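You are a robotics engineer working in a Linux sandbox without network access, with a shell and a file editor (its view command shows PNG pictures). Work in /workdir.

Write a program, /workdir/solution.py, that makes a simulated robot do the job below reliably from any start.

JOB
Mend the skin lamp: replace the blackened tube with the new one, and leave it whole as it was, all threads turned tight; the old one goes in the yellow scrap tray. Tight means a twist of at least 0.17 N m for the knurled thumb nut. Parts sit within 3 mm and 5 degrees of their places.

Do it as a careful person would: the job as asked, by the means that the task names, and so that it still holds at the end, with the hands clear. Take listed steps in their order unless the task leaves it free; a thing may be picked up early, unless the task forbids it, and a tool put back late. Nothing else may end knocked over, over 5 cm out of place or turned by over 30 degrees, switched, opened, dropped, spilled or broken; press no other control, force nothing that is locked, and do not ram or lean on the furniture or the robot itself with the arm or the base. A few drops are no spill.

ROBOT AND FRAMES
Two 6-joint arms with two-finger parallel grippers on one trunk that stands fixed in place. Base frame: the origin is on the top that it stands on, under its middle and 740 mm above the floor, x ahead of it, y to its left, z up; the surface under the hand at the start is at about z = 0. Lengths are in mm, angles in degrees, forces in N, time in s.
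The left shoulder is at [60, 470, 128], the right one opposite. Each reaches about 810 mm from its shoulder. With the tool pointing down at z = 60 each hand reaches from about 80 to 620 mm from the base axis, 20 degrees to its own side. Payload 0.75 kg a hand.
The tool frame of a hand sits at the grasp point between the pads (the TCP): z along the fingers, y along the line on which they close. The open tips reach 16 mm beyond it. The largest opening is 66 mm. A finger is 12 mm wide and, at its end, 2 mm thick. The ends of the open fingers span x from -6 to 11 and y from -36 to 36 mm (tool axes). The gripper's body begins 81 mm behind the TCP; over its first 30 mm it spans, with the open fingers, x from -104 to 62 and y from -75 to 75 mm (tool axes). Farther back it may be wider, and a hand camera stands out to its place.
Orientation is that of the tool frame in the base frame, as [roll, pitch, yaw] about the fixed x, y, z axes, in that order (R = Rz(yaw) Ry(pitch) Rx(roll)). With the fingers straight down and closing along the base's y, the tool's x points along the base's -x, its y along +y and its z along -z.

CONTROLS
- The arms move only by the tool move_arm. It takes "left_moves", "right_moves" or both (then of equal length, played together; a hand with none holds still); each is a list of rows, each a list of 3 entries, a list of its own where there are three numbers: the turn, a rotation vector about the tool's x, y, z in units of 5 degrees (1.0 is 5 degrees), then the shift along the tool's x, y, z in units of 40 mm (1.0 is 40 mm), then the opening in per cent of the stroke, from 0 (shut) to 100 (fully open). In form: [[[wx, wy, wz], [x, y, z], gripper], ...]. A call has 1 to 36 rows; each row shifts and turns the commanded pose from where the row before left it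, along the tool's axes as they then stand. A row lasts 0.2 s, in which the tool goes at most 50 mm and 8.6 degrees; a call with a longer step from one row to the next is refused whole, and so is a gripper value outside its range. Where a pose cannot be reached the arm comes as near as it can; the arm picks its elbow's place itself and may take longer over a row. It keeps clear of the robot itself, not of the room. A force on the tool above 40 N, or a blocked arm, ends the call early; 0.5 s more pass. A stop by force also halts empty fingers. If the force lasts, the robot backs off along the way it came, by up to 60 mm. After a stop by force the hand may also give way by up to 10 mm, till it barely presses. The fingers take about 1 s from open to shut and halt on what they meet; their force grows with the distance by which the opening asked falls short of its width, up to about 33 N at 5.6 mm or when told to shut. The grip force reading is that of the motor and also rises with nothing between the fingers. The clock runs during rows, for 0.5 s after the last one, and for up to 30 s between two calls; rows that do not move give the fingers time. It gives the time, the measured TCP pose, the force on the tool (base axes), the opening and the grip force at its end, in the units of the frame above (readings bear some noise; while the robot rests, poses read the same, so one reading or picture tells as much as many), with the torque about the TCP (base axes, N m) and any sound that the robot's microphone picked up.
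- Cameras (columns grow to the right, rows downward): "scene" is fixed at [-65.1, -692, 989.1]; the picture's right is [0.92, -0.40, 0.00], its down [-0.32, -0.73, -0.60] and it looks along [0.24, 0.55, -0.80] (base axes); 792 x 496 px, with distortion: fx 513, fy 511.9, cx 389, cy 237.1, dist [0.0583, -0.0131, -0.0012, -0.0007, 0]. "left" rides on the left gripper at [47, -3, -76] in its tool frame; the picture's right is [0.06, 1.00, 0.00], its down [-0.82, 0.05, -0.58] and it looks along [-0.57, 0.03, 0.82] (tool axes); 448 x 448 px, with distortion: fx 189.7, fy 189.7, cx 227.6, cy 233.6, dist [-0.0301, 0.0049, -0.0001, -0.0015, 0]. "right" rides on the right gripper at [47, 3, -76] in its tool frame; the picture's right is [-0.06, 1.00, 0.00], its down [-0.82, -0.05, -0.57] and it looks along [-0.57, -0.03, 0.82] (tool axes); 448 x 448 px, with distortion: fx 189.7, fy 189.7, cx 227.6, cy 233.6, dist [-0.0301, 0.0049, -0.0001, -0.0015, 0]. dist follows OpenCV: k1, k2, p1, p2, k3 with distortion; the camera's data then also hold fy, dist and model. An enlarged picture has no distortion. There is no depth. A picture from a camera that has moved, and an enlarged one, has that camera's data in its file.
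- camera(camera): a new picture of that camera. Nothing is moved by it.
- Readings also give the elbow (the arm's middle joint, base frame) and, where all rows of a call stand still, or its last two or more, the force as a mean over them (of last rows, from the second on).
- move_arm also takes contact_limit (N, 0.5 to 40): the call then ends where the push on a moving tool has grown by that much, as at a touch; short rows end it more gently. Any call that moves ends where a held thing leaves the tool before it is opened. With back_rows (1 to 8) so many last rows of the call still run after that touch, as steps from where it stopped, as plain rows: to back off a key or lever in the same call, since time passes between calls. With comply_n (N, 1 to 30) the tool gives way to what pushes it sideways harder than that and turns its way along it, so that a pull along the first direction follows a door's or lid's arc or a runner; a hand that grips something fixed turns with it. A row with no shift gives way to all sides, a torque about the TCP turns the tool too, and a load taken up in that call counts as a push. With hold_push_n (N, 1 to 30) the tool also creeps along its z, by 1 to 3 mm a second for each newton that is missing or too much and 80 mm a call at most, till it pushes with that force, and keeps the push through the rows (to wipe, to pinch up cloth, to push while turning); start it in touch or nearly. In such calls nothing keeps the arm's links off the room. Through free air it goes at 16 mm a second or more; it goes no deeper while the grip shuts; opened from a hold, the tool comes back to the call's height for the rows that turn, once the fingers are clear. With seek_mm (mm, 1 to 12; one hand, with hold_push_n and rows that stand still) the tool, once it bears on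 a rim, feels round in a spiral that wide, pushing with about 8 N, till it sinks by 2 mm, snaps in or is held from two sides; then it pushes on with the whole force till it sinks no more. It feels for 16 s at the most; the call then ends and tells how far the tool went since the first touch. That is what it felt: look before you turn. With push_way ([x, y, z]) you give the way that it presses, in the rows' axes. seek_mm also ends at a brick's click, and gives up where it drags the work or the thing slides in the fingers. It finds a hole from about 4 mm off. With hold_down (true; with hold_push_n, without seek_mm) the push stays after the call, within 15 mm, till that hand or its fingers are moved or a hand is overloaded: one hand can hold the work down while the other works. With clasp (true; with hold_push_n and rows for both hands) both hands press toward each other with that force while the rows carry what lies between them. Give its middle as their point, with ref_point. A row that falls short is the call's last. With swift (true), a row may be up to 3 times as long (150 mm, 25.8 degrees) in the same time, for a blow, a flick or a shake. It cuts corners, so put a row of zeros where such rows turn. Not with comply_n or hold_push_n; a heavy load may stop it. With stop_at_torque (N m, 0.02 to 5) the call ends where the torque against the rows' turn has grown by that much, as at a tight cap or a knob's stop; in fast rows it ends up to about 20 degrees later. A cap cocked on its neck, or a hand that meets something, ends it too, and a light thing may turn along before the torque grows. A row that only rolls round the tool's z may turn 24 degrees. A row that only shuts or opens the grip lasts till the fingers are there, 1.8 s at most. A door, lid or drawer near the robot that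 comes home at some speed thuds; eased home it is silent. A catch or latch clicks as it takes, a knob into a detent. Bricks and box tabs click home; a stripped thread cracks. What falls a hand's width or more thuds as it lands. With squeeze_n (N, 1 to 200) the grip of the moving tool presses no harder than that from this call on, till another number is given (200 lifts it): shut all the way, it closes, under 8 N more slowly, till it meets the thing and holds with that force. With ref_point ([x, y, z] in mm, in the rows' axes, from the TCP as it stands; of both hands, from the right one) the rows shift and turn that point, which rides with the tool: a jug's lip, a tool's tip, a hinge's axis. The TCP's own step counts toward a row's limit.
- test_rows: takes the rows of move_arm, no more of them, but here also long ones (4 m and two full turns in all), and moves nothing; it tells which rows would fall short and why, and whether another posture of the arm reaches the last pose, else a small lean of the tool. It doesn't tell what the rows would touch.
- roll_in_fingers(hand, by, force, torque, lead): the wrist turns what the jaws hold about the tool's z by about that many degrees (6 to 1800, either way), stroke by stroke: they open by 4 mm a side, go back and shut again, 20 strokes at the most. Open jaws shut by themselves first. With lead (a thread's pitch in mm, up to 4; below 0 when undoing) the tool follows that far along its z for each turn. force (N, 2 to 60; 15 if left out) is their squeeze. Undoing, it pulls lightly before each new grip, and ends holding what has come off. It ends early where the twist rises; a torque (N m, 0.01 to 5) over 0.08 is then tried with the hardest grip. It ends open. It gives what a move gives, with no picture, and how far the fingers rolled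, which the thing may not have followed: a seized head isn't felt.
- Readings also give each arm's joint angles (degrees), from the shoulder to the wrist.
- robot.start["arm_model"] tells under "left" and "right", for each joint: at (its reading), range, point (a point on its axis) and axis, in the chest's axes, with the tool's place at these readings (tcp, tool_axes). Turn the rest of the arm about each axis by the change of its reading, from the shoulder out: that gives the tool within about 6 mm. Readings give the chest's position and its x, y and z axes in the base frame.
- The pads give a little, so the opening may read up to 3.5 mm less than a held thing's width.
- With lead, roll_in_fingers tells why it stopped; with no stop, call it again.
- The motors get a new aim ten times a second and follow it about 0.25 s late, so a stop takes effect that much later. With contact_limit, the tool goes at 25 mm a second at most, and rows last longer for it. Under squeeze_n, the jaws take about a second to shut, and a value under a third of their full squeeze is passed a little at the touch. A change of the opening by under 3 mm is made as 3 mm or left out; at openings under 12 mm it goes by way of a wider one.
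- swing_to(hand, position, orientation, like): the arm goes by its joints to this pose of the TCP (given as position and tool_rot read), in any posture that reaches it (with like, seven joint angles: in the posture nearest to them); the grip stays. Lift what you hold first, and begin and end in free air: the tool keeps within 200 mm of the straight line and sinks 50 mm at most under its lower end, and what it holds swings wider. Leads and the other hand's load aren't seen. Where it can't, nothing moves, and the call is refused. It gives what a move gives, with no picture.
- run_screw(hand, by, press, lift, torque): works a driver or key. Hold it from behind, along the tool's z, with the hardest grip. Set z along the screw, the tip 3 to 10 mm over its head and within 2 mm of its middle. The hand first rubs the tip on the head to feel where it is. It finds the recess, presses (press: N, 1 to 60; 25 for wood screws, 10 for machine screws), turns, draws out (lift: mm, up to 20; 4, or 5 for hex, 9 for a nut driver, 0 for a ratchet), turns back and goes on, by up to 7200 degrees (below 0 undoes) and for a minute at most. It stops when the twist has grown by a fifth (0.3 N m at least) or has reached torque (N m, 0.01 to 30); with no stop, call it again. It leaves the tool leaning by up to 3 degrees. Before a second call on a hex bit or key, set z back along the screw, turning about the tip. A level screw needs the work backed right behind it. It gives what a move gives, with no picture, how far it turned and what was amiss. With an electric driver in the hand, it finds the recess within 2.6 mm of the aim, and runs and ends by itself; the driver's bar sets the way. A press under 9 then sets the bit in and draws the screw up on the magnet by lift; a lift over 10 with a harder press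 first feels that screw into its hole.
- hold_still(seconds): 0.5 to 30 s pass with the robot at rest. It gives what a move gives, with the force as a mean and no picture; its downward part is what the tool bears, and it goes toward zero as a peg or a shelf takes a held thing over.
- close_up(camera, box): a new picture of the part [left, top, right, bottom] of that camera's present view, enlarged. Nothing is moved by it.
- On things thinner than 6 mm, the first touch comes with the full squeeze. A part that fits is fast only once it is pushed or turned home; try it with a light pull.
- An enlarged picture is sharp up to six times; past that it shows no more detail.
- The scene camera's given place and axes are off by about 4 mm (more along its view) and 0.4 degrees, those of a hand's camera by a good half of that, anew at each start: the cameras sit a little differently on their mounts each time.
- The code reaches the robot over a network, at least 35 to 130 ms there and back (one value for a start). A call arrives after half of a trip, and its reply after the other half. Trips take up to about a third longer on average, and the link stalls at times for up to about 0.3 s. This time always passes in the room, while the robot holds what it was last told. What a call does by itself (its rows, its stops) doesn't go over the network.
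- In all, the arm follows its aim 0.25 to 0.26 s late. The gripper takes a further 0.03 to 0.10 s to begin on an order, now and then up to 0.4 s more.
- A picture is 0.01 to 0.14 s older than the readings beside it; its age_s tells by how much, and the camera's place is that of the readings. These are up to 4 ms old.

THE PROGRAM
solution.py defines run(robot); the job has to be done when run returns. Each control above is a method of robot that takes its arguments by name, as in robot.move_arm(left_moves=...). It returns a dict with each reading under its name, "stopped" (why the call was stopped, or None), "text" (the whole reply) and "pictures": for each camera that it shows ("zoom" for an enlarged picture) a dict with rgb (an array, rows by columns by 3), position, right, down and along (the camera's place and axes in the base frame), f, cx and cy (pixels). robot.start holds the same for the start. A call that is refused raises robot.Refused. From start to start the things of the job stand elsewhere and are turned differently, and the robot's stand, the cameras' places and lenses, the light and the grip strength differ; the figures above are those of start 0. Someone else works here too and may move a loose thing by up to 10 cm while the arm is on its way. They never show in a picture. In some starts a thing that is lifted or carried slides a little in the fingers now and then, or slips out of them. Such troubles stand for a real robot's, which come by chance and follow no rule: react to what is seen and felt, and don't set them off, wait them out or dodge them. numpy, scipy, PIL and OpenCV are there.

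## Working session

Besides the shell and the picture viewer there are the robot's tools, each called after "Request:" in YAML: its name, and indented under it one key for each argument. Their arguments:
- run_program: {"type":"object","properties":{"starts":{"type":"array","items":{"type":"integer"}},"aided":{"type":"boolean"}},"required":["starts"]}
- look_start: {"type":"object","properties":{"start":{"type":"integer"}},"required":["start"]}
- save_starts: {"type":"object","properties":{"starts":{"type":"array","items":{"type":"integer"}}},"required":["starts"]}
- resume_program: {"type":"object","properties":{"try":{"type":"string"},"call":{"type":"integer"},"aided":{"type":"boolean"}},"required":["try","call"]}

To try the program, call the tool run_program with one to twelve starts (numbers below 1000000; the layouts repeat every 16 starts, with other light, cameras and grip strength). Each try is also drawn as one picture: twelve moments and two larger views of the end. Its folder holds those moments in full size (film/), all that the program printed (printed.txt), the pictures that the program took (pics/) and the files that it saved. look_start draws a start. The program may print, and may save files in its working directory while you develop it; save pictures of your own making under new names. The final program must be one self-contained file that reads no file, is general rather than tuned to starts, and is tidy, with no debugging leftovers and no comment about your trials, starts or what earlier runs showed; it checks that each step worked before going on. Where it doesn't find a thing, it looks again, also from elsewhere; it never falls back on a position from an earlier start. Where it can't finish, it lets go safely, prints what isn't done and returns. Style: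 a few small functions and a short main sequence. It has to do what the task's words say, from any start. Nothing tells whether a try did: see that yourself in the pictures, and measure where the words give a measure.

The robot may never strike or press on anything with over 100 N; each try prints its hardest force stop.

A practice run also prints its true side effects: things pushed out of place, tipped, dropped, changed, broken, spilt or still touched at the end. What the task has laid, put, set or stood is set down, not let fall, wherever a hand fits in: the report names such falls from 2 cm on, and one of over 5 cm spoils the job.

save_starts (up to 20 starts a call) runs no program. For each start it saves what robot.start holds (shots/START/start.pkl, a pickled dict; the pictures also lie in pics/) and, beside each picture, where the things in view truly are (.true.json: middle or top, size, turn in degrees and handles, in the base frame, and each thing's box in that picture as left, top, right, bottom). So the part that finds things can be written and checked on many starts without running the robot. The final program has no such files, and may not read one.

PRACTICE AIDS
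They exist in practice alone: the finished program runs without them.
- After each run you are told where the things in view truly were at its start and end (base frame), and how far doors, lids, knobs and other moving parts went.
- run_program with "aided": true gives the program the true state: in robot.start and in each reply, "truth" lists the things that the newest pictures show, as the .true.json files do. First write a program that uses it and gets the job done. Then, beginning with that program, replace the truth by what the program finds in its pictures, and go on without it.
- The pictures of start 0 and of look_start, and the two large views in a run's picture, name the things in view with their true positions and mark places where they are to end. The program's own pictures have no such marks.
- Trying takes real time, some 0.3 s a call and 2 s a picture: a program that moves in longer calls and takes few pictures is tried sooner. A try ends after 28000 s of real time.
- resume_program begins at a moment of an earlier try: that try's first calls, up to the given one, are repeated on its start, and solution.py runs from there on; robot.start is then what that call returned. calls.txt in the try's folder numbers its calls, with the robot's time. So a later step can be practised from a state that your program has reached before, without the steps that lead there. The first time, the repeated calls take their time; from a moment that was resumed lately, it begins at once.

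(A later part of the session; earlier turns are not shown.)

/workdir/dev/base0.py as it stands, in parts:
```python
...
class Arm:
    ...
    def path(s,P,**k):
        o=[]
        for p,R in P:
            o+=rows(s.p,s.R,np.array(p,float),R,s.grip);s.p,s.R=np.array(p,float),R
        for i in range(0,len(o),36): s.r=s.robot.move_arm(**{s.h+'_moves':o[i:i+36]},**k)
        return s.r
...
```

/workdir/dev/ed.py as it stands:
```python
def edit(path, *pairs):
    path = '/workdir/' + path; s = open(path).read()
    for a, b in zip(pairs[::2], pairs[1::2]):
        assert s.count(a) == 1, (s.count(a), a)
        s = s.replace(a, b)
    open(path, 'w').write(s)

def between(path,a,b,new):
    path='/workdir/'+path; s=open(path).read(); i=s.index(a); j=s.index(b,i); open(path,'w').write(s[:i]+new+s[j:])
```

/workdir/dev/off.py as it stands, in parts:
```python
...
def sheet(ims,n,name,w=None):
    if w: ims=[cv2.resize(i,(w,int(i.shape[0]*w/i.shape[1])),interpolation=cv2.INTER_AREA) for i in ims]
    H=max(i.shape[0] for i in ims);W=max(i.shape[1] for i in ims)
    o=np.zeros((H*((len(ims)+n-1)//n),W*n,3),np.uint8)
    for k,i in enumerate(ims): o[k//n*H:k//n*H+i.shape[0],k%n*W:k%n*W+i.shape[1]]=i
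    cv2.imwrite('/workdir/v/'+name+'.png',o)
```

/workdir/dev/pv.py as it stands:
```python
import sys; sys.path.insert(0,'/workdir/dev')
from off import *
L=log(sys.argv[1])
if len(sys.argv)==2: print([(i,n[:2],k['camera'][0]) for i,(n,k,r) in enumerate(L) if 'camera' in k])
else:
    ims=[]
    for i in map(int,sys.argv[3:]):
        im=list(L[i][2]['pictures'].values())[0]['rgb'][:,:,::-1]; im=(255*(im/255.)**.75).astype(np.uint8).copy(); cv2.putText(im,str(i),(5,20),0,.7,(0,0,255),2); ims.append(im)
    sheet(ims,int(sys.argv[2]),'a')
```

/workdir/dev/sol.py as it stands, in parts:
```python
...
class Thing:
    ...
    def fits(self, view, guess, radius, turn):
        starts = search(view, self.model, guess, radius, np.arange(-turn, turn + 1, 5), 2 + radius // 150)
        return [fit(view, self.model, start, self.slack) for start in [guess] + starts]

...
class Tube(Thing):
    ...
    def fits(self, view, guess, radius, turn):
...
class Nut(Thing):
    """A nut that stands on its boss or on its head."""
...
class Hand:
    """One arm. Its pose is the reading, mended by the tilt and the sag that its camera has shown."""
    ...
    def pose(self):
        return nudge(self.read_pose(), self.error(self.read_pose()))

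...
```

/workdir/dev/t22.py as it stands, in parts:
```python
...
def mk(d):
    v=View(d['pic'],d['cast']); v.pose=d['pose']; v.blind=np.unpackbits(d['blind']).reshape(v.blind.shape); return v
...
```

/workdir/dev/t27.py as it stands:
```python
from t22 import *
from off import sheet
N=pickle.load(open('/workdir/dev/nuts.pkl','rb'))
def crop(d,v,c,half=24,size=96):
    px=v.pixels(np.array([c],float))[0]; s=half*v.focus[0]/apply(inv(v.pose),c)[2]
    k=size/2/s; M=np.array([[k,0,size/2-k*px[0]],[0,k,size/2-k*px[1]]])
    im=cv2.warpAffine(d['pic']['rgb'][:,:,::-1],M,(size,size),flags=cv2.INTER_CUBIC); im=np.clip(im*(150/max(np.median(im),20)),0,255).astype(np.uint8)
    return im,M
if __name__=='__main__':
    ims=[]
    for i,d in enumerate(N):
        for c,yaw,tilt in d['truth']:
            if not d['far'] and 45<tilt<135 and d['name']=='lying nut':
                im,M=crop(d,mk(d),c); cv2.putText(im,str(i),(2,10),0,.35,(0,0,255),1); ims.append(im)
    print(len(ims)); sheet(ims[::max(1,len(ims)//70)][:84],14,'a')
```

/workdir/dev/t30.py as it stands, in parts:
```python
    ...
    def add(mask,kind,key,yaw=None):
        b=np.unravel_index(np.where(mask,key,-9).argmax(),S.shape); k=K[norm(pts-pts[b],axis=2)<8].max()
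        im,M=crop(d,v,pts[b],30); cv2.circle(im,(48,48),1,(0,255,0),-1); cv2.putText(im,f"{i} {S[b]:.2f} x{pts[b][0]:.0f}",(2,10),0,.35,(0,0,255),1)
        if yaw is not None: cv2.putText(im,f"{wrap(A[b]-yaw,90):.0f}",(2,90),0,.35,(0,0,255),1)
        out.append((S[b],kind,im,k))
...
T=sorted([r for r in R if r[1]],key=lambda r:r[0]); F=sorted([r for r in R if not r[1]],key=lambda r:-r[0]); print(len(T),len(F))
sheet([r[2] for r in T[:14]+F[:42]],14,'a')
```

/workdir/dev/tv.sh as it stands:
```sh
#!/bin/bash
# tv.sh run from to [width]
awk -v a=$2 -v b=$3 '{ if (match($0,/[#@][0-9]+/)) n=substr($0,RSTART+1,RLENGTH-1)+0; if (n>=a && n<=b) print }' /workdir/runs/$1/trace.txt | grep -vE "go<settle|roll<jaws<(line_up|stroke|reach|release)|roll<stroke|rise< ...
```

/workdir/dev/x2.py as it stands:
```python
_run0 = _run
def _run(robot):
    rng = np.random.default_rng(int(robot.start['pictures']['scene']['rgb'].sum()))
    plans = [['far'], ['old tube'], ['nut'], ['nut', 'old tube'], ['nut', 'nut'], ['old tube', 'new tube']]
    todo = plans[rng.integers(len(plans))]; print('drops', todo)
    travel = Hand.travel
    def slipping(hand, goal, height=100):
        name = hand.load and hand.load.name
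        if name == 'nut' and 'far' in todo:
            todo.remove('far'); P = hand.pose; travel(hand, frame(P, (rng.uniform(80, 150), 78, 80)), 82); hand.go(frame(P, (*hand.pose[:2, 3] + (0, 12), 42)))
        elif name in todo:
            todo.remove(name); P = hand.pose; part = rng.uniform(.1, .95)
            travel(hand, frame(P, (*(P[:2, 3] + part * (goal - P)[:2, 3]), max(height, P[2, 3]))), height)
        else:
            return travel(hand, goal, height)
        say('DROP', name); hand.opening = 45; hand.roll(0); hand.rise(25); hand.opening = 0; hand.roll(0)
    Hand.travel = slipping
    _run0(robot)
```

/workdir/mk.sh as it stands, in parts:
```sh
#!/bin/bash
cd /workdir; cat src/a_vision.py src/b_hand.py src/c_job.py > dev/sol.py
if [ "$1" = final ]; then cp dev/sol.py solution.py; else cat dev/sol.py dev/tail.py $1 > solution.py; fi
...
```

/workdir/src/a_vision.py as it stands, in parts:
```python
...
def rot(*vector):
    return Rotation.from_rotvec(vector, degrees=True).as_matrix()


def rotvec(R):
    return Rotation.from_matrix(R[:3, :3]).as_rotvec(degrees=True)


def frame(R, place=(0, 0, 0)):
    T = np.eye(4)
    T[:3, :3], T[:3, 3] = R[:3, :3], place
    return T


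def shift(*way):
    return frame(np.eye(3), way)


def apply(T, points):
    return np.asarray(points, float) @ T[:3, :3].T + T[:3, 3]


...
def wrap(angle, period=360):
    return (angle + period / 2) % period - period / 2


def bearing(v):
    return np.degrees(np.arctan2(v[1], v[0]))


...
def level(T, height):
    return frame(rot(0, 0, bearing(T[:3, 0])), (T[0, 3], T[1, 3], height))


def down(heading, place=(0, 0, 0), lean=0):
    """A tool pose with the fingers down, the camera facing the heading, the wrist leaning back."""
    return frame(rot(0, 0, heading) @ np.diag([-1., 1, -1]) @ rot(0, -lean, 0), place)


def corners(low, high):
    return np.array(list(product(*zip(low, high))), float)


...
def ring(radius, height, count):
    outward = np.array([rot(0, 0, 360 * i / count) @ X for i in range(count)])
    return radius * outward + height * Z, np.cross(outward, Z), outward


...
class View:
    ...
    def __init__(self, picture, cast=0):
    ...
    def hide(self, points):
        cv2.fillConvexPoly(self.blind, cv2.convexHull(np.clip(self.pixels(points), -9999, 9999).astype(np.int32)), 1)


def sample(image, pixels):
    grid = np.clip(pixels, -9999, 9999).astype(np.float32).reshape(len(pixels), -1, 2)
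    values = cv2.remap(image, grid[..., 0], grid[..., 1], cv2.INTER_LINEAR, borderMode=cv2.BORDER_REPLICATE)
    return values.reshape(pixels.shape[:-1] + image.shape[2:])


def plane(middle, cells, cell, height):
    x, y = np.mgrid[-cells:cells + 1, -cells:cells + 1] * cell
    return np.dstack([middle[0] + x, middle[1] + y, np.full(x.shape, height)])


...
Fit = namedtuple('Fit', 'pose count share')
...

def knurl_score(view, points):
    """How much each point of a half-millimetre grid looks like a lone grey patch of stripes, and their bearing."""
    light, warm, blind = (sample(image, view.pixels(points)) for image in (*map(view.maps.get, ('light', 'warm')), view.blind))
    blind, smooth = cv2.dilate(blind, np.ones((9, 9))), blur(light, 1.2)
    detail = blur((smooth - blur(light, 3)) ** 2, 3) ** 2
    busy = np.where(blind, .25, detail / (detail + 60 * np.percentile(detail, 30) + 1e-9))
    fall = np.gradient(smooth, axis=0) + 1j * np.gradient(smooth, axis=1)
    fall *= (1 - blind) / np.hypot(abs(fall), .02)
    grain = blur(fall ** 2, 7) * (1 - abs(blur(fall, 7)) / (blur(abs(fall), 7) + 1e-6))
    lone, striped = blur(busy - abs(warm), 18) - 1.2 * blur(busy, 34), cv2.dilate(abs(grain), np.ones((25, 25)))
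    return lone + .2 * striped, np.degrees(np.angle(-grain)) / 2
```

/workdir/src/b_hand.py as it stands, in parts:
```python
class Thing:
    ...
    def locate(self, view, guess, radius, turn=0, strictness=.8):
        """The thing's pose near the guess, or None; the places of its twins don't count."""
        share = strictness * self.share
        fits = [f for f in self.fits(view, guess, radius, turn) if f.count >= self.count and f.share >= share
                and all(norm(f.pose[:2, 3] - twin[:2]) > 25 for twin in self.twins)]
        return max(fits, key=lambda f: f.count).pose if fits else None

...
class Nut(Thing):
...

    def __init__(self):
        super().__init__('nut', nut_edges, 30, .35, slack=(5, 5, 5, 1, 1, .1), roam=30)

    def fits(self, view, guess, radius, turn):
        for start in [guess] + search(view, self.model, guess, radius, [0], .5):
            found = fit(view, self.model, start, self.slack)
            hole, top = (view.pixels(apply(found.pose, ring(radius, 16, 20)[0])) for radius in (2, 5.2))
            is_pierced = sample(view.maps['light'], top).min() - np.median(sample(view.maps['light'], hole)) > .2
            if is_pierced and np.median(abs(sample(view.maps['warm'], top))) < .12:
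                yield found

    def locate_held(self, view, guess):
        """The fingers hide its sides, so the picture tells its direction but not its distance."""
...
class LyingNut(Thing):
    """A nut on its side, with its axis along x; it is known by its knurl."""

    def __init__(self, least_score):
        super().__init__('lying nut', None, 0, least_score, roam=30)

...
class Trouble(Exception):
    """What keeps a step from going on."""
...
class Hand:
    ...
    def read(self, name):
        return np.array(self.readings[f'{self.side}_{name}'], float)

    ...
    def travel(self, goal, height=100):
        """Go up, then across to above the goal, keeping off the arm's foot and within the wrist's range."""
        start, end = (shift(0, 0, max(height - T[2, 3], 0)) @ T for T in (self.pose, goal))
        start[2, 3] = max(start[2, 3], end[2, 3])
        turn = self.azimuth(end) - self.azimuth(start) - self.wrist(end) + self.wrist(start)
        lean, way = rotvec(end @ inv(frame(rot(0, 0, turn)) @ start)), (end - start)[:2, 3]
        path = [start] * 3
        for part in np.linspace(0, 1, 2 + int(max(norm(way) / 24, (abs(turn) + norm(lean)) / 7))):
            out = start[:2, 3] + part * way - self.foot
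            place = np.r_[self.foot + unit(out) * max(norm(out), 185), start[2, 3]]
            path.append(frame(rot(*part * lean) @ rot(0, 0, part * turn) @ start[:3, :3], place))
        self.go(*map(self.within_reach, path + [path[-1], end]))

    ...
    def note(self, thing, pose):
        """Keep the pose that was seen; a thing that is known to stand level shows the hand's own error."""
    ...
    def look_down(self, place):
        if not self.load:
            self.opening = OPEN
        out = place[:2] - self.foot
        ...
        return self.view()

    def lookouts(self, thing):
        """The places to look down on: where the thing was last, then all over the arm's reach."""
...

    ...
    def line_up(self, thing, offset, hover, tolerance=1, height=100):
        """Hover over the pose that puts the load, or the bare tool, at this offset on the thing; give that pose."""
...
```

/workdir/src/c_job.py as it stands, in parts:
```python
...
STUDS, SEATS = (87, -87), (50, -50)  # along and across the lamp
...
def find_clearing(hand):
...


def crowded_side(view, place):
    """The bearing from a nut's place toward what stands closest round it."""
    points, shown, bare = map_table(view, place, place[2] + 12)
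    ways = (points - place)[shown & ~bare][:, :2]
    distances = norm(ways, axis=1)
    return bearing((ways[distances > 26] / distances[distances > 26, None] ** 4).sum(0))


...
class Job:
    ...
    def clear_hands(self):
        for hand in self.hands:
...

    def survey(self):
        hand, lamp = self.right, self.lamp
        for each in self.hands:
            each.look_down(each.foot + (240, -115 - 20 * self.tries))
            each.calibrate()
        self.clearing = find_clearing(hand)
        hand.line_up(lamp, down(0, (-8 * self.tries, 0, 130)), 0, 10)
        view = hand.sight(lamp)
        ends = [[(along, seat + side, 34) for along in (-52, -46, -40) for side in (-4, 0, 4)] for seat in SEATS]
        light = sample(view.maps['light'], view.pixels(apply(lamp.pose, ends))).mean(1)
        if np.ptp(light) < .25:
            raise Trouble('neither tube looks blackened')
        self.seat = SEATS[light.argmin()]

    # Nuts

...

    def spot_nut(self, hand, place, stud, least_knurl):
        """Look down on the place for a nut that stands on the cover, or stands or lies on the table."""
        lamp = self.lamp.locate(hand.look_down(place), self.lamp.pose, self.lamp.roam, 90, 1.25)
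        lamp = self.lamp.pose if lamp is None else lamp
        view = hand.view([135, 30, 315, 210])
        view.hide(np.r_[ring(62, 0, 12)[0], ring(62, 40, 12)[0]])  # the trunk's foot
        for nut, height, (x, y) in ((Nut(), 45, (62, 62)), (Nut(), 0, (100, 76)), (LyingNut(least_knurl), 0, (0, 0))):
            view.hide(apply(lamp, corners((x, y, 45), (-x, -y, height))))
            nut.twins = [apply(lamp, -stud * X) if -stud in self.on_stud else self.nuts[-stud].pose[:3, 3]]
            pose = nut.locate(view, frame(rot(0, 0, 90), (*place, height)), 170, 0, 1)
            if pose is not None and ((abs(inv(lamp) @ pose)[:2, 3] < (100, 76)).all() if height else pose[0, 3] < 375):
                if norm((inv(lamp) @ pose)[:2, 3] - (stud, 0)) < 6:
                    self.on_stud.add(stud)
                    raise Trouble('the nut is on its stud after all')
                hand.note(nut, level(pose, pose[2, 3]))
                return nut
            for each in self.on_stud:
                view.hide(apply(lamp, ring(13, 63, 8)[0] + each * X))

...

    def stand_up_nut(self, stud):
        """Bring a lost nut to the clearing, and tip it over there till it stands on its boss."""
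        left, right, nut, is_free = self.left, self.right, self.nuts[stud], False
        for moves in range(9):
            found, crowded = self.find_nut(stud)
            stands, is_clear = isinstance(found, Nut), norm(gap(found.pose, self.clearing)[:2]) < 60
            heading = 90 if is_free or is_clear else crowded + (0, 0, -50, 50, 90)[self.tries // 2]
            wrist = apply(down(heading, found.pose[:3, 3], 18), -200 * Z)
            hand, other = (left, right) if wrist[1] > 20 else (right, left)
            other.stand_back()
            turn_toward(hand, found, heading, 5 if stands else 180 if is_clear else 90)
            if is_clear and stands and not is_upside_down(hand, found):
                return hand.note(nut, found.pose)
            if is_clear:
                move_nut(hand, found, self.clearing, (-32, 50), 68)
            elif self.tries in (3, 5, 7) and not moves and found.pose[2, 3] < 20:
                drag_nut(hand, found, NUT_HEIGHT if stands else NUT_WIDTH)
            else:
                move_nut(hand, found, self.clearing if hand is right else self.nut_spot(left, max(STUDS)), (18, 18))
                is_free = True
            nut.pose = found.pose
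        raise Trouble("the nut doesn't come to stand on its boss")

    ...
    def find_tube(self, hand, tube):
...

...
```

View /workdir/v/a.png

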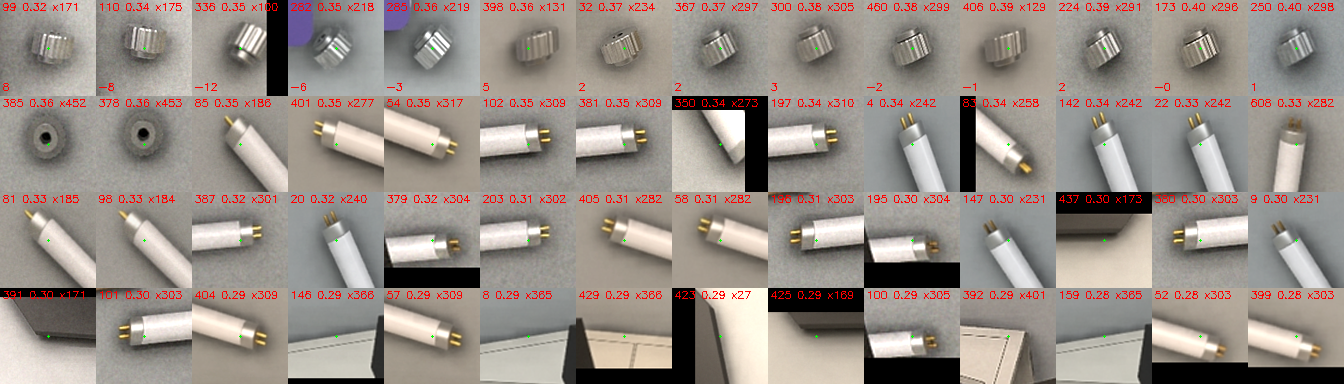

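```bash
cd /workdir && cat > dev/t31.py <<'E'
from t29 import *
def job(i):
    d=N[i]; v=mk(d); out=[]
    for f in Nut().fits(v,level(d['guess'],0),170,0):
        if f.count>=22 and all(norm(f.pose[:2,3]-c[:2])>35 for c,*_ in d['truth']):
            im,M=crop(d,v,apply(f.pose,16*Z),30); cv2.putText(im,f"{f.count} {f.share:.2f} {f.pose[0,3]:.0f},{f.pose[1,3]:.0f}",(2,10),0,.33,(0,0,255),1); out.append((f.count,im))
    return out
with Pool(2) as p: R=sum(p.map(job,[i for i,d in enumerate(N) if d['far']]),[])
print(len(R)); sheet([r[1] for r in sorted(R,key=lambda r:-r[0])[:28]],14,'a')
E
cd dev; time OMP_NUM_THREADS=1 python t31.py; cd ..; python - <<'E'
import pickle
for s in ('41','52','53','55'):
    L=pickle.load(open(f'runs/033_start{s}/log.pkl','rb')); n=0
    for i,(nm,k,r) in enumerate(L):
        if 'out of reach' in r.get('text','') and n<4:
            n+=1; sd='left' if 'left_moves' in k else 'right'
            print(s,i,sd[0],len(k[sd+'_moves']),*[[round(x) for x in r[sd+q]] for q in ('_position','_tool_rot','_joint angles')],r['stopped'],[l[58:200] for l in r['text'].split('\n') if 'out of reach' in l])
E
```

```text
20
41 124 l 22 [44, 60, 42] [180, 18, 72] [90, 10, 0, 117, 10, 36, -25] None ["row 17 (row 17: the arm would meet the robot's body; short by 3.0 mm and 0.0 degrees)"]
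41 333 r 36 [276, -602, 316] [-172, 25, 19] [-23, -4, 0, 82, -13, 126, 134] None [' row 32 (row 32: joint 5 at its end (1 is at the shoulder); short by 2.0 mm and 3.0 degrees)']
41 335 r 36 [273, -573, 314] [-171, 26, 28] [-16, -7, 0, 86, -14, 126, 132] None [' row 6 (row 6: joint 5 at its end (1 is at the shoulder); short by 11.0 mm and 3.0 degrees)']
41 337 r 36 [273, -573, 314] [-171, 26, 28] [-16, -7, 0, 86, -14, 126, 132] None [' row 5 (row 5: joint 5 at its end (1 is at the shoulder); short by 22.0 mm and 6.0 degrees)']
52 200 r 32 [271, -283, 297] [-180, 31, 77] [51, 3, 0, 79, -16, 125, 148] None [' row 7 (row 7: joint 5 at its end (1 is at the shoulder); short by 23.0 mm and 0.0 degrees)']
52 202 r 26 [271, -283, 298] [-180, 31, 77] [51, 3, 0, 79, -16, 126, 147] None [' row 1 (row 1: joint 5 at its end (1 is at the shoulder); short by 21.0 mm and 0.0 degrees)']
52 204 r 26 [272, -283, 298] [-180, 31, 77] [51, 3, 0, 79, -16, 126, 147] None [' row 1 (row 1: joint 5 at its end (1 is at the shoulder); short by 21.0 mm and 0.0 degrees)']
52 206 r 26 [272, -283, 298] [-180, 31, 77] [51, 3, 0, 79, -16, 126, 147] None [' row 1 (row 1: joint 5 at its end (1 is at the shoulder); short by 18.0 mm and 0.0 degrees)']
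53 351 r 34 [307, -732, 319] [172, -12, 159] [-48, 14, 0, 55, 2, 125, -25] None [' row 10 (row 10: joint 5 at its end (1 is at the shoulder); short by 1.0 mm and 4.0 degrees)']
53 364 r 34 [305, -736, 316] [172, -13, 157] [-48, 14, 0, 55, 2, 126, -24] None [' row 11 (row 11: joint 5 at its end (1 is at the shoulder); short by 2.0 mm and 4.0 degrees)']
53 367 r 18 [305, -736, 316] [172, -13, 157] [-48, 14, 0, 55, 2, 126, -24] None [' row 1 (row 1: joint 5 at its end (1 is at the shoulder); short by 5.0 mm and 0.0 degrees)']
53 370 r 18 [304, -735, 317] [172, -13, 157] [-48, 14, 0, 55, 2, 126, -24] None [' row 1 (row 1: joint 5 at its end (1 is at the shoulder); short by 5.0 mm and 0.0 degrees)']
55 117 l 7 [68, -2, 69] [-180, 17, 50] [84, 20, 0, 95, 16, 54, -55] None ["row 1 (row 1: the arm would meet the robot's body; short by 6.0 mm and 1.0 degrees)"]
55 159 l 7 [67, 6, 92] [180, 29, 54] [81, 13, 0, 105, 28, 45, -62] None ["row 1 (row 1: the arm would meet the robot's body; short by 7.0 mm and 1.0 degrees)"]
55 297 l 2 [63, 0, 111] [179, 18, 75] [88, 14, 0, 97, 6, 52, -20] None ["row 2 (row 2: the arm would meet the robot's body; short by 9.0 mm and 0.0 degrees)"]
55 313 l 10 [63, 6, 108] [179, 29, 70] [85, 9, 0, 107, 18, 39, -38] None ["row 10 (row 10: the arm would meet the robot's body; short by 12.0 mm and 0.0 degrees)"]
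real	0m37.176s
user	1m1.969s
sys	0m3.511s
```

View /workdir/v/a.png

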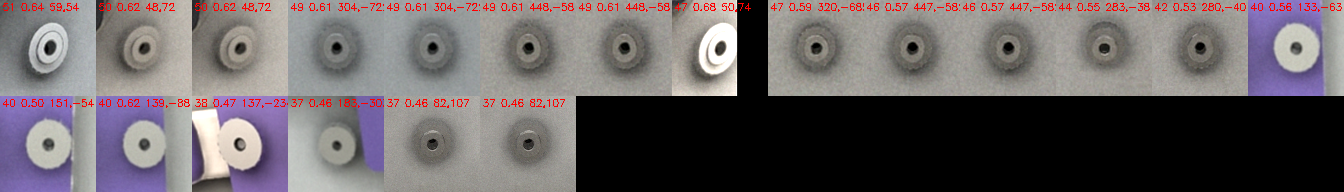

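```bash
cd /workdir && python - <<'E'
import sys; sys.path.insert(0,'dev')
from ed import *
s=open('src/a_vision.py').read(); s=s[:s.index('def knurl_score')]+'''def knurl_score(view, points):
    """How much each point of a half-millimetre grid looks like a lone grey patch of stripes, and their bearing."""
    pixels = view.pixels(points)
    light, warm, blind = (sample(image, pixels) for image in (view.maps['light'], view.maps['warm'], view.blind))
    fine = blur(light, 1.2) - blur(light, 3)
    detail, fall = blur(fine ** 2, 3) ** 2, np.gradient(fine, axis=0) + 1j * np.gradient(fine, axis=1)
    busy = np.where(cv2.dilate(blind, np.ones((9, 9))), .2, detail / (detail + 60 * np.percentile(detail, 30) + 1e-9))
    grain = blur((fall / np.hypot(abs(fall), .01)) ** 2, 9)
    return blur(busy - abs(warm), 18) - 1.2 * blur(busy, 34), np.degrees(np.angle(-grain)) / 2
'''; open('src/a_vision.py','w').write(s)
between('src/b_hand.py','    def __init__(self, least_score)','\n\n# ----','''    def __init__(self):
        super().__init__('lying nut', None, 0, .18, roam=30)

    def fits(self, view, guess, radius, turn):
        points = plane(guess[:3, 3], 2 * radius + 60, .5, guess[2, 3] + 14)
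        points, score, angle = (grid[60:-60, 60:-60] for grid in (points, *knurl_score(view, points)))
        for _ in range(6):
            best = np.unravel_index(score.argmax(), score.shape)
            heading = angle[best] if self.is_lost else bearing(guess[:3, 0])
            yield Fit(frame(rot(0, 0, heading), points[best] - 14 * Z), score[best], score[best])
            score[norm(points - points[best], axis=2) < 15] = -1
''')
edit('src/b_hand.py',
'''        start[2, 3] = max(start[2, 3], end[2, 3])
''','''        start[2, 3] = max(start[2, 3], min(end[2, 3], 180))  # higher up the wrist can't lean
''',
'''lean, way = rotvec(end @ inv(frame(rot(0, 0, turn)) @ start)), (end - start)[:2, 3]''','''lean, way = rotvec(end @ inv(frame(rot(0, 0, turn)) @ start)), (end - start)[:2, 3]
        climb = max(end[2, 3] - start[2, 3], 0)''',
'''max(norm(out), 185), start[2, 3]]''','''max(norm(out), 185), start[2, 3] + part * climb]''')
between('src/c_job.py','    def spot_nut(','    def stand_up_nut','''    def spot_nut(self, hand, place, stud, strictness):
        """Look down on the place for a nut that stands on the cover, or stands or lies on the table."""
        lamp = self.lamp.locate(hand.look_down(place), self.lamp.pose, self.lamp.roam, 90, 1.25)
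        lamp = self.lamp.pose if lamp is None else lamp
        view = hand.view([135, 30, 315, 210])
        view.hide(np.r_[ring(62, 0, 12)[0], ring(62, 40, 12)[0]])  # the trunk's foot
        other = apply(lamp, -stud * X) if -stud in self.on_stud else self.nuts[-stud].pose[:3, 3]
        for nut, height, (x, y) in ((Nut(), 45, (62, 62)), (Nut(), 0, (100, 76)), (LyingNut(), 0, (0, 0))):
            view.hide(apply(lamp, corners((x, y, 45), (-x, -y, height))))
            nut.twins = [other] if x else [other, *apply(self.new_tube.pose, [66 * X, -66 * X])]
            pose = nut.locate(view, frame(rot(0, 0, 90), (*place, height)), 170, 0, strictness if not x else 1)
            if pose is not None and (not height or (abs(inv(lamp) @ pose)[:2, 3] < (100, 76)).all()):
                if norm((inv(lamp) @ pose)[:2, 3] - (stud, 0)) < 6:
                    self.on_stud.add(stud)
                    raise Trouble('the nut is on its stud after all')
                hand.note(nut, level(pose, pose[2, 3]))
                return nut
            for each in self.on_stud:
                view.hide(apply(lamp, ring(13, 63, 8)[0] + each * X))

    def find_nut(self, stud):
        """Search for a lost nut; gives it as it stands or lies, and the side on which it is crowded."""
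        for strictness, hand in product((1.4, 1.2, 1), (self.right, self.left)):
            self.clear_hands()
            for place in hand.lookouts(self.nuts[stud]):
                found = self.spot_nut(hand, place, stud, strictness)
                if found:
                    self.nuts[stud].pose = found.pose
                    return found, crowded_side(hand.view(), found.pose[:3, 3])
        raise Trouble("the nut can't be found")

''')
edit('src/c_job.py',
'''    """The bearing from a nut's place toward what stands closest round it."""
''','''    """The bearing from a nut's place toward the trunk, or toward what stands closest round it."""
    if norm(place[:2]) < 100:
        return bearing(-place)
''',
'''        self.clearing = find_clearing(hand)
        hand.line_up(lamp, down(0, (-8''','''        self.clearing = find_clearing(hand)
        hand.line_up(lamp, down(0, (-8''',
'''        self.seat = SEATS[light.argmin()]
''','''        self.seat = SEATS[light.argmin()]
        self.find_tube(hand, self.new_tube)
''')
E
./mk.sh; cd dev; sed -i 's/T\[:14\]+F\[:42\]/T[:28]+F[:28]/' t30.py; OMP_NUM_THREADS=1 python t30.py
```

```text
1120 dev/sol.py
28 149
```

View /workdir/v/a.png

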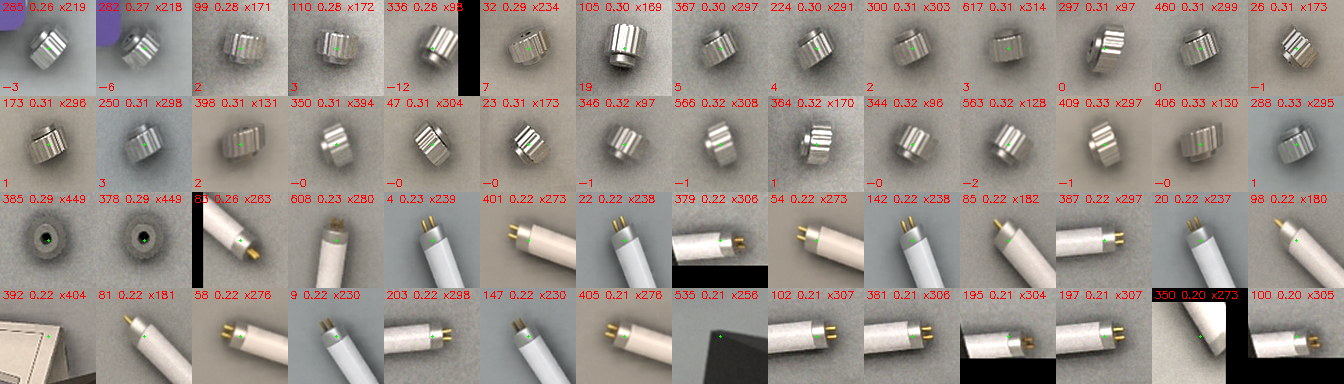

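```bash
cd /workdir && cat > dev/t32.py <<'E'
from t27 import *
old={}; exec(open('/workdir/src_v2/a_vision.py').read(),old); o=[]
for i in (285,282,99,110,336,32,105,367,224,300,617,297,460,26,173,250,398,350,47,23,346,566,364,344,563,409,406,288):
    d=N[i]; v=mk(d); c=[t for t in d['truth'] if 45<t[2]<135][0][0]
    T=LyingNut().locate(v,shift(c[0],c[1],0),35); K,A=old['knurl_score'](v,plane(T[:3,3],60,.5,22)); K=K[30:-30,30:-30]; A=A[30:-30,30:-30]
    o.append(round(wrap(bearing(T[:3,0])-A.flat[K.argmax()],180)))
print(o)
E
(cd dev; python t32.py); python - <<'E'
import sys; sys.path.insert(0,'dev')
from ed import *
edit('dev/x2.py','''    travel = Hand.travel
''','''    travel = Hand.travel
    global plan
    if set(todo) <= {'nut', 'far'}: plan = lambda job, whole=plan: whole(job)[:3]
''')
E
./mk.sh dev/x2.py
```

```text
[-1, -1, -5, 86, 79, 6, -55, 3, 1, 1, 0, 1, 1, 0, 2, 2, 4, 1, -1, 1, 2, 1, 0, 2, 1, 0, 3, 3]
1120 dev/sol.py
```

Request:
run_program:
  starts: [33,41,52,53,55]
  aided: true

```text
start 33: the program ran to its end; ended at 1330 s after 776 calls; force stops 1, the hardest at 40 N; side effects: none; picture: runs/034_start33/film.png
truly, at the start (base frame, mm): lamp front cover middle [134.0, -130.0, 43.0], turned -90.0 degrees; white tube middle [84.0, -130.0, 30.0], turned -90.0 degrees; new tube middle [304.0, -340.0, 8.0], turned -91.0 degrees; knurled thumb nut middle [134.0, -43.0, 53.0], turned -90.0 degrees; knurled thumb nut middle [134.0, -217.0, 53.0], turned -90.0 degrees; blackened tube middle [184.0, -130.0, 30.0], turned -90.0 degrees; yellow scrap tray top [254.0, 160.0, 4.0], turned -90.0 degrees; lens tissue box middle [559.0, 420.0, 25.0], turned -79.0 degrees; tube packing rest middle [254.0, -470.0, 10.0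], turned -90.0 degrees; leaflet middle [442.0, -153.0, 133.0], turned -86.0 degrees; yellow scrap tray middle [254.0, 160.0, 14.0], turned -90.0 degrees; skin lamp body middle [134.0, -198.0, 28.0], turned -90.0 degrees; drying beads tub middle [559.0, 800.0, 45.0], turned -102.0 degrees
truly, at the end (base frame, mm): lamp front cover middle [142.0, -144.0, 43.0], turned -89.0 degrees; white tube middle [92.0, -145.0, 30.0], turned -89.0 degrees; new tube middle [192.0, -143.0, 30.0], turned -89.0 degrees; knurled thumb nut middle [140.0, -57.0, 53.0], turned 24.0 degrees; knurled thumb nut middle [143.0, -231.0, 53.0], turned -176.0 degrees; blackened tube middle [257.0, 149.0, 12.0], turned -90.0 degrees; yellow scrap tray top [249.0, 165.0, 4.0], turned -91.0 degrees; tube packing rest middle [254.0, -470.0, 10.0], turned -90.0 degrees; lens tissue box middle [559.0, 420.0, 25.0], turned -79.0 degrees; leaflet middle [442.0, -153.0, 133.0], turned -86.0 degrees; yellow scrap tray middle [249.0, 165.0, 14.0], turned -91.0 degrees; skin lamp body middle [143.0, -212.0, 28.0], turned -89.0 degrees
drops ['old tube', 'new tube']
scrap_tube: the old tube slipped out of the fingers
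put_in_tube: the new tube slipped out of the fingers
put_in_tube: something is in the way of the fingers
put_in_tube: the new tube doesn't snap in
put_in_tube: the hand doesn't come to rest over the lamp
put_in_tube: the hand doesn't come to rest over the lamp
put_in_tube: the new tube doesn't snap in
put_in_tube: the new tube doesn't snap in
The lamp is mended.
calls 776 real 1633

start 41: the program ran to its end; ended at 612 s after 301 calls; force stops 0; side effects: none; picture: runs/034_start41/film.png
truly, at the start (base frame, mm): lamp front cover middle [134.0, -130.0, 43.0], turned -90.0 degrees; white tube middle [84.0, -130.0, 30.0], turned -90.0 degrees; new tube middle [222.0, -646.0, 8.0], turned 46.0 degrees; knurled thumb nut middle [134.0, -43.0, 53.0], turned -90.0 degrees; knurled thumb nut middle [134.0, -217.0, 53.0], turned -90.0 degrees; blackened tube middle [184.0, -130.0, 30.0], turned -90.0 degrees; yellow scrap tray top [254.0, 160.0, 4.0], turned -90.0 degrees; tube packing rest middle [194.0, -511.0, 10.0], turned -110.0 degrees; lens tissue box middle [559.0, 420.0, 25.0], turned -79.0 degrees; leaflet middle [472.0, -217.0, 133.0], turned -81.0 degrees; skin lamp body middle [134.0, -197.0, 28.0], turned -90.0 degrees; yellow scrap tray middle [254.0, 160.0, 14.0], turned -90.0 degrees; drying beads tub middle [559.0, 800.0, 45.0], turned -102.0 degrees
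truly, at the end (base frame, mm): lamp front cover middle [133.0, -135.0, 43.0], turned -89.0 degrees; white tube middle [83.0, -136.0, 30.0], turned -89.0 degrees; new tube middle [222.0, -646.0, 8.0], turned 46.0 degrees; knurled thumb nut middle [189.0, 19.0, 8.0], turned 18.0 degrees; knurled thumb nut middle [215.0, -285.0, 8.0], turned -155.0 degrees; blackened tube middle [183.0, -135.0, 30.0], turned -89.0 degrees; yellow scrap tray top [254.0, 160.0, 4.0], turned -90.0 degrees; tube packing rest middle [194.0, -511.0, 10.0], turned -110.0 degrees; leaflet middle [472.0, -217.0, 133.0], turned -81.0 degrees; lens tissue box middle [559.0, 420.0, 25.0], turned -79.0 degrees; yellow scrap tray middle [254.0, 160.0, 14.0], turned -90.0 degrees
drops ['far']
take_off_nut: the nut slipped out of the fingers
take_off_nut: the nut isn't on its stud
The lamp is mended.
calls 301 real 692

start 52: the program ran to its end; ended at 703 s after 348 calls; force stops 0; side effects: none; picture: runs/034_start52/film.png
truly, at the start (base frame, mm): lamp front cover middle [134.0, -130.0, 43.0], turned -90.0 degrees; white tube middle [84.0, -130.0, 30.0], turned -90.0 degrees; new tube middle [296.0, -231.0, 8.0], turned -109.0 degrees; knurled thumb nut middle [134.0, -43.0, 53.0], turned -90.0 degrees; knurled thumb nut middle [134.0, -217.0, 53.0], turned -90.0 degrees; blackened tube middle [184.0, -130.0, 30.0], turned -90.0 degrees; yellow scrap tray top [254.0, 160.0, 4.0], turned -90.0 degrees; tube packing rest middle [254.0, -470.0, 10.0], turned -90.0 degrees; lens tissue box middle [559.0, 420.0, 25.0], turned -79.0 degrees; leaflet middle [474.0, -89.0, 133.0], turned -95.0 degrees; skin lamp body middle [134.0, -197.0, 28.0], turned -90.0 degrees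; yellow scrap tray middle [254.0, 160.0, 14.0], turned -90.0 degrees; drying beads tub middle [559.0, 800.0, 45.0], turned -102.0 degrees
truly, at the end (base frame, mm): lamp front cover middle [133.0, -133.0, 43.0], turned -90.0 degrees; white tube middle [83.0, -133.0, 30.0], turned -90.0 degrees; new tube middle [296.0, -231.0, 8.0], turned -109.0 degrees; knurled thumb nut middle [194.0, 14.0, 8.0], turned -25.0 degrees; knurled thumb nut middle [211.0, -286.0, 8.0], turned -161.0 degrees; blackened tube middle [183.0, -133.0, 30.0], turned -90.0 degrees; yellow scrap tray top [254.0, 160.0, 4.0], turned -90.0 degrees; tube packing rest middle [254.0, -470.0, 10.0], turned -90.0 degrees; lens tissue box middle [559.0, 420.0, 25.0], turned -79.0 degrees; yellow scrap tray middle [254.0, 160.0, 14.0], turned -90.0 degrees
drops ['far']
take_off_nut: the nut slipped out of the fingers
take_off_nut: the nut isn't on its stud
The lamp is mended.
calls 348 real 737

start 53: the program ran to its end; ended at 768 s after 352 calls; force stops 0; side effects: none; picture: runs/034_start53/film.png
truly, at the start (base frame, mm): lamp front cover middle [134.0, -130.0, 43.0], turned -90.0 degrees; white tube middle [84.0, -130.0, 30.0], turned -90.0 degrees; new tube middle [265.0, -341.0, 8.0], turned 86.0 degrees; knurled thumb nut middle [134.0, -43.0, 53.0], turned -90.0 degrees; knurled thumb nut middle [134.0, -217.0, 53.0], turned -90.0 degrees; blackened tube middle [184.0, -130.0, 30.0], turned -90.0 degrees; yellow scrap tray top [254.0, 160.0, 4.0], turned -90.0 degrees; lens tissue box middle [559.0, 420.0, 25.0], turned -79.0 degrees; leaflet middle [452.0, -223.0, 133.0], turned -102.0 degrees; tube packing rest middle [219.0, -477.0, 10.0], turned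 -98.0 degrees; yellow scrap tray middle [254.0, 160.0, 14.0], turned -90.0 degrees; drying beads tub middle [559.0, 800.0, 45.0], turned -102.0 degrees
truly, at the end (base frame, mm): lamp front cover middle [134.0, -135.0, 43.0], turned -90.0 degrees; white tube middle [84.0, -135.0, 30.0], turned -90.0 degrees; new tube middle [265.0, -341.0, 8.0], turned 86.0 degrees; knurled thumb nut middle [191.0, 11.0, 8.0], turned 91.0 degrees; knurled thumb nut middle [213.0, -290.0, 8.0], turned -165.0 degrees; blackened tube middle [184.0, -135.0, 30.0], turned -90.0 degrees; tube packing rest middle [219.0, -477.0, 10.0], turned -98.0 degrees; leaflet middle [452.0, -223.0, 133.0], turned -102.0 degrees; lens tissue box middle [559.0, 420.0, 25.0], turned -79.0 degrees; yellow scrap tray middle [254.0, 160.0, 14.0], turned -90.0 degrees
drops ['far']
take_off_nut: the nut slipped out of the fingers
take_off_nut: the nut isn't on its stud
take_off_nut: the nut isn't where it was
The lamp is mended.
calls 352 real 817

start 55: the program ran to its end; ended at 1112 s after 606 calls; force stops 0; side effects: none; picture: runs/034_start55/film.png
truly, at the start (base frame, mm): lamp front cover middle [134.0, -130.0, 43.0], turned -90.0 degrees; white tube middle [84.0, -130.0, 30.0], turned -90.0 degrees; new tube middle [298.0, -407.0, 12.0], turned -154.0 degrees; knurled thumb nut middle [134.0, -43.0, 53.0], turned -90.0 degrees; knurled thumb nut middle [134.0, -217.0, 53.0], turned -90.0 degrees; blackened tube middle [184.0, -130.0, 30.0], turned -90.0 degrees; yellow scrap tray top [254.0, 160.0, 4.0], turned -90.0 degrees; lens tissue box middle [559.0, 420.0, 25.0], turned -79.0 degrees; tube packing rest middle [315.0, -374.0, 10.0], turned -93.0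 degrees; yellow scrap tray middle [254.0, 160.0, 14.0], turned -90.0 degrees; drying beads tub middle [559.0, 800.0, 45.0], turned -102.0 degrees
truly, at the end (base frame, mm): lamp front cover middle [127.0, -138.0, 43.0], turned -90.0 degrees; white tube middle [77.0, -140.0, 30.0], turned -90.0 degrees; new tube middle [177.0, -139.0, 30.0], turned -89.0 degrees; knurled thumb nut middle [126.0, -52.0, 53.0], turned 25.0 degrees; knurled thumb nut middle [127.0, -226.0, 53.0], turned -176.0 degrees; blackened tube middle [257.0, 176.0, 12.0], turned -88.0 degrees; yellow scrap tray top [255.0, 158.0, 4.0], turned -90.0 degrees; tube packing rest middle [314.0, -374.0, 10.0], turned -93.0 degrees; yellow scrap tray middle [255.0, 158.0, 14.0], turned -90.0 degrees
drops ['old tube', 'new tube']
scrap_tube: the old tube slipped out of the fingers
put_in_tube: the new tube slipped out of the fingers
The lamp is mended.
calls 606 real 1332
```

```bash
cd /workdir && grep -n "TROUBLE" runs/034_start33/trace.txt | sed -E 's/.*TROUBLE//' | tr '\n' ' '; a=$(grep "new tube slipped" runs/034_start33/trace.txt | sed 's/.*#//'); dev/tv.sh 034_start33 $a $((a+260)) 170 | grep -E "lined|short|!!|push|grip|new tube 300|force on" | sed -E 's/sag [-0-9.]+//' | cut -c1-140 | head -40
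```

```text
 ('the old tube slipped out of the fingers',) #225  ('the new tube slipped out of the fingers',) #309  ('something is in the way of the fingers',) #333  ("the new tube doesn't snap in",) #383  ("the hand doesn't come to rest over the lamp",) #409  ("the hand doesn't come to rest over the lamp",) #443  ("the new tube doesn't snap in",) #469  ("the new tube doesn't snap in",) #482 !! TROUBLE ('the new tube slipped out of the fingers',) #309
 @314 new tube 300 [216.8,-213.7,12,-0.9,-0,91.3] [(100,0.96),(98,0.94)] [([221,-203,8],-91,9)]
 lined new tube [-1.35 -0.63 0.11 0.2 -0.37 0.11]  
 lined new tube [-0.38 0.23 0.42 0.06 -0.19 0.32]  
 short 22.1 [-4.18 4.63 22.12 0.64 -0.1 0.16]
!! TROUBLE ('something is in the way of the fingers',) #333
 @338 new tube 300 [230.8,-213.3,10.1,-0.4,0,90.8] [(98,0.94),(95,0.91)] [([235,-204,8],-91,111)]
 lined new tube [-1.13 -0.2 -1.76 -0.19 -0.17 0.37]  
 lined new tube [ 0.4 -0.17 0.44 0.82 -0.08 0.07]  
 short 5.4 [ 6.3 0.03 5.44 0.47 -0.27 -0.05]
#360 r roll<jaws<grip [242.1,-184.2,21.9] J -34.5 F [-2.5,-5.6,0.7] w 14.4 
 lined lamp [ 0.01 0.61 0.57 -0.05 0.02 0.17]  held [19.4,-0.1,13.2,-0.2,0.2,179.8]
 short 1.6 [ 1.21 1.91 1.57 0.57 -0.16 -0.19]
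#380 r push<put_in_tube<attempt [193.5,-123.7,46] J -25.6 F [-2.8,-4.7,13.6] w 14.4 {'hold_push_n': 12} 
#381 r push<put_in_tube<attempt [193.9,-122.9,46] J -25.6 F [-1.9,-4.8,18.8] w 14.4 {'hold_push_n': 18} 
#382 r push<put_in_tube<attempt [194.3,-122,45.5] J -25.6 F [0.2,-1.8,26.6] w 14.4 {'hold_push_n': 24} 
#383 r push<put_in_tube<attempt [195.4,-120,42.9] J -25.6 F [-3.3,-7.8,34.7] w 14.4 {'hold_push_n': 30} 
!! TROUBLE ("the new tube doesn't snap in",) #383
!! TROUBLE ("the hand doesn't come to rest over the lamp",) #409
!! TROUBLE ("the hand doesn't come to rest over the lamp",) #443
 lined lamp [-0.09 -0.72 0.5 0.26 -0.12 0.2 ]  held [20.8,-0.1,9.6,1,0.2,-180]
 short 1.4 [0.31 1.08 1.4 0.36 0.08 0.21]
#466 r push<put_in_tube<attempt [193.6,-122.8,42.8] J -26.6 F [-0.2,1.7,12.7] w 14.4 {'hold_push_n': 12} 
#467 r push<put_in_tube<attempt [193.8,-122.5,42.7] J -26.6 F [-1.1,-1.5,19.1] w 14.4 {'hold_push_n': 18} 
#468 r push<put_in_tube<attempt [194.7,-120.6,42.1] J -26.7 F [-0.1,-4.3,27] w 14.4 {'hold_push_n': 24} 
#469 r push<put_in_tube<attempt [195.5,-119.3,39.7] J -26.7 F [-2.1,-8.7,33.9] w 14.4 {'hold_push_n': 30} 
!! TROUBLE ("the new tube doesn't snap in",) #469
 lined lamp [-0.22 -0.46 1.22 0.1 0.09 -0. ]  held [13.7,-0.1,5.4,5.6,0.3,180]
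 short -3.3 [ 0.88 -0.06 -3.28 -0. 0.09 -0.11]
#479 r push<put_in_tube<attempt [193.4,-132.9,35] J -29.7 F [-3.3,-7.9,14.5] w 14.1 {'hold_push_n': 12} 
#480 r push<put_in_tube<attempt [193.4,-132.9,35] J -29.7 F [-3.4,-8.8,21.3] w 14.1 {'hold_push_n': 18} 
#481 r push<put_in_tube<attempt [194.2,-131.3,33.9] J -29.9 F [-4.2,-9.8,28.1] w 14.1 {'hold_push_n': 24} 
#482 r push<put_in_tube<attempt [195.1,-128.6,31.9] J -29.8 F [-1.7,-1.9,-1.2] w 13.8 {'hold_push_n': 30} row 4 the force on the tool passed
!! TROUBLE ("the new tube doesn't snap in",) #482
 lined lamp [ 0.19 0.04 -0.98 -0.04 -0.05 0.01]  held [26.9,-0.2,-4.2,16.2,0.3,179.9]
 short -0.8 [ 0.69 2.04 -0.78 0.67 -0.14 0.03]
 lined lamp [-2.39 3.22 3.9 0.25 -0.88 0.3 ]  
 lined cover [-0.37 0.31 -0.17 0.13 0.02 -0. ]  
 short -0.1 [ 0.13 0.01 -0.07 0.03 0.02 -0. ]
#517 r roll<jaws<grip [301.1,-716.3,42] J -140.8 F [3.1,-1.4,3.7] w 47.4 
```

```bash
cd /workdir && dev/tv.sh 034_start33 376 392 150 | grep "@";  dev/tv.sh 034_start33 480 505 175 | grep -v travel;  python dev/pv.py 034_start33 | grep -oE "\((37[0-9]|38[0-9]|39[0-4]|4[89][0-9]|50[0-9])," | tr -d '\n'
```

```text
 @376 new tube 10 [191.5,-147.8,52.1,0.3,0.1,91.1] [(60,0.9),(56,0.67)] [([188,-148,54],-88,105)]
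 @376 lamp 20 [142.3,-148,0,-0.1,0.1,91.5] [(237,0.89),(76,0.32)] [([141,-208,28],-88,0)]
 @378 new tube 10 [192.3,-145.9,52.6,-0,-0.1,91.5] [(58,0.87),(56,0.67)] [([189,-147,54],-88,104)]
 @378 lamp 20 [142.3,-147.7,-0.1,0,-0.1,91.4] [(237,0.89),(75,0.32)] [([141,-208,28],-88,0)]
 @388 new tube 10 [191.9,-134.4,57.8,-3.9,-0.3,91.5] [(58,0.7),(53,0.9)] [([188,-148,61],-88,102)]
 @388 lamp 20 [142.8,-148.5,-0.1,0,0,91.3] [(234,0.87),(51,0.21)] [([142,-208,28],-88,0)]
 @390 new tube 10 [192.8,-159.3,51.8,-1.1,0.4,91.1] [(63,0.98),(55,0.66)] [([189,-162,54],-88,102)]
 @390 lamp 20 [142.8,-147.6,-0.2,0.1,-0,91.3] [(242,0.9),(78,0.34)] [([142,-208,28],-88,0)]
 @392 new tube 10 [193,-141.3,52.8,0.4,-0.1,91.5] [(55,0.81),(54,0.84)] [([189,-149,54],-88,102)]
 @392 lamp 20 [143,-148,-0.3,-0,-0.1,91.3] [(214,0.82),(76,0.34)] [([142,-208,28],-88,0)]
#480 r push<put_in_tube<attempt [193.4,-132.9,35] J -29.7 F [-3.4,-8.8,21.3] w 14.1 {'hold_push_n': 18} 
#481 r push<put_in_tube<attempt [194.2,-131.3,33.9] J -29.9 F [-4.2,-9.8,28.1] w 14.1 {'hold_push_n': 24} 
#482 r push<put_in_tube<attempt [195.1,-128.6,31.9] J -29.8 F [-1.7,-1.9,-1.2] w 13.8 {'hold_push_n': 30} row 4 the force on the tool passed i 
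!! TROUBLE ("the new tube doesn't snap in",) #482
#484 r go<rise<back_off [192.7,-132.1,63.5] w 13.8 
== put_in_tube [] #484
 @489 new tube 10 [192.8,-156.8,59.9,-9.9,-0,91.6] [(55,0.98),(46,0.73)] [([189,-157,62],-88,106)]
 @489 lamp 20 [144.3,-144.6,-0.1,-0.1,0.2,91.7] [(239,0.9),(177,0.71)] [([144,-205,28],-87,0)]
 @491 new tube 10 [194.1,-142.1,51.6,-0.3,0.2,91.7] [(50,0.89),(48,0.92)] [([189,-144,53],-88,107)]
 @491 lamp 20 [145.7,-142.8,-0.4,0.1,0.2,91.9] [(176,0.73),(141,0.58)] [([144,-205,28],-87,0)]
 @493 new tube 10 [196.1,-147.8,52.4,-0.4,-0.2,92.2] [(45,0.9),(44,0.8)] [([190,-144,53],-87,107)]
 @493 lamp 20 None [(165,0.67),(48,0.25)] [([144,-205,28],-87,0)]
 @493 lamp 110 [145.9,-143.1,0.1,0.2,0.2,92] [(165,0.67),(142,0.58)] [([144,-205,28],-87,0)]
 @496 new tube 10 [196.4,-141.3,51,-0,0,92] [(45,0.9),(17,0.34)] [([191,-137,52],-87,107)]
 @496 lamp 20 None [(165,0.65),(17,0.08)] [([144,-205,28],-87,0)]
 @496 lamp 110 [146.1,-143,0.1,0,0.1,92] [(165,0.65),(91,0.33)] [([144,-205,28],-87,0)]
 lined lamp [ 0.19 0.04 -0.98 -0.04 -0.05 0.01] sag 0.7 held [26.9,-0.2,-4.2,16.2,0.3,179.9]
#497 r go<lower<put_in_tube [195.8,-112.3,33.5] J -40.5 F [2.8,4.6,-0.1] w 13.4 L6 row 12 T ['heard: snap']
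 short -0.8 [ 0.69 2.04 -0.78 0.67 -0.14 0.03]
#499 r go<rise<release [193.8,-116.9,93.6] w 23.4 
== sight_lamp [] #499
 @502 lamp 20 [144.4,-146.8,0.3,-0.2,-0.2,92.1] [(474,0.89),(75,0.18)] [([144,-205,28],-88,0)]
 @504 lamp 20 [144.4,-146.9,-0.1,-0.1,0.3,92] [(455,0.85),(121,0.24)] [([144,-205,28],-88,0)]
 lined lamp [-2.39 3.22 3.9 0.25 -0.88 0.3 ] sag 1.0 
== put_on_cover [] #504
== pick_cover [] #504
(370,(373,(376,(378,(388,(390,(392,(394,(489,(491,(493,(496,(502,(504,(507,
```

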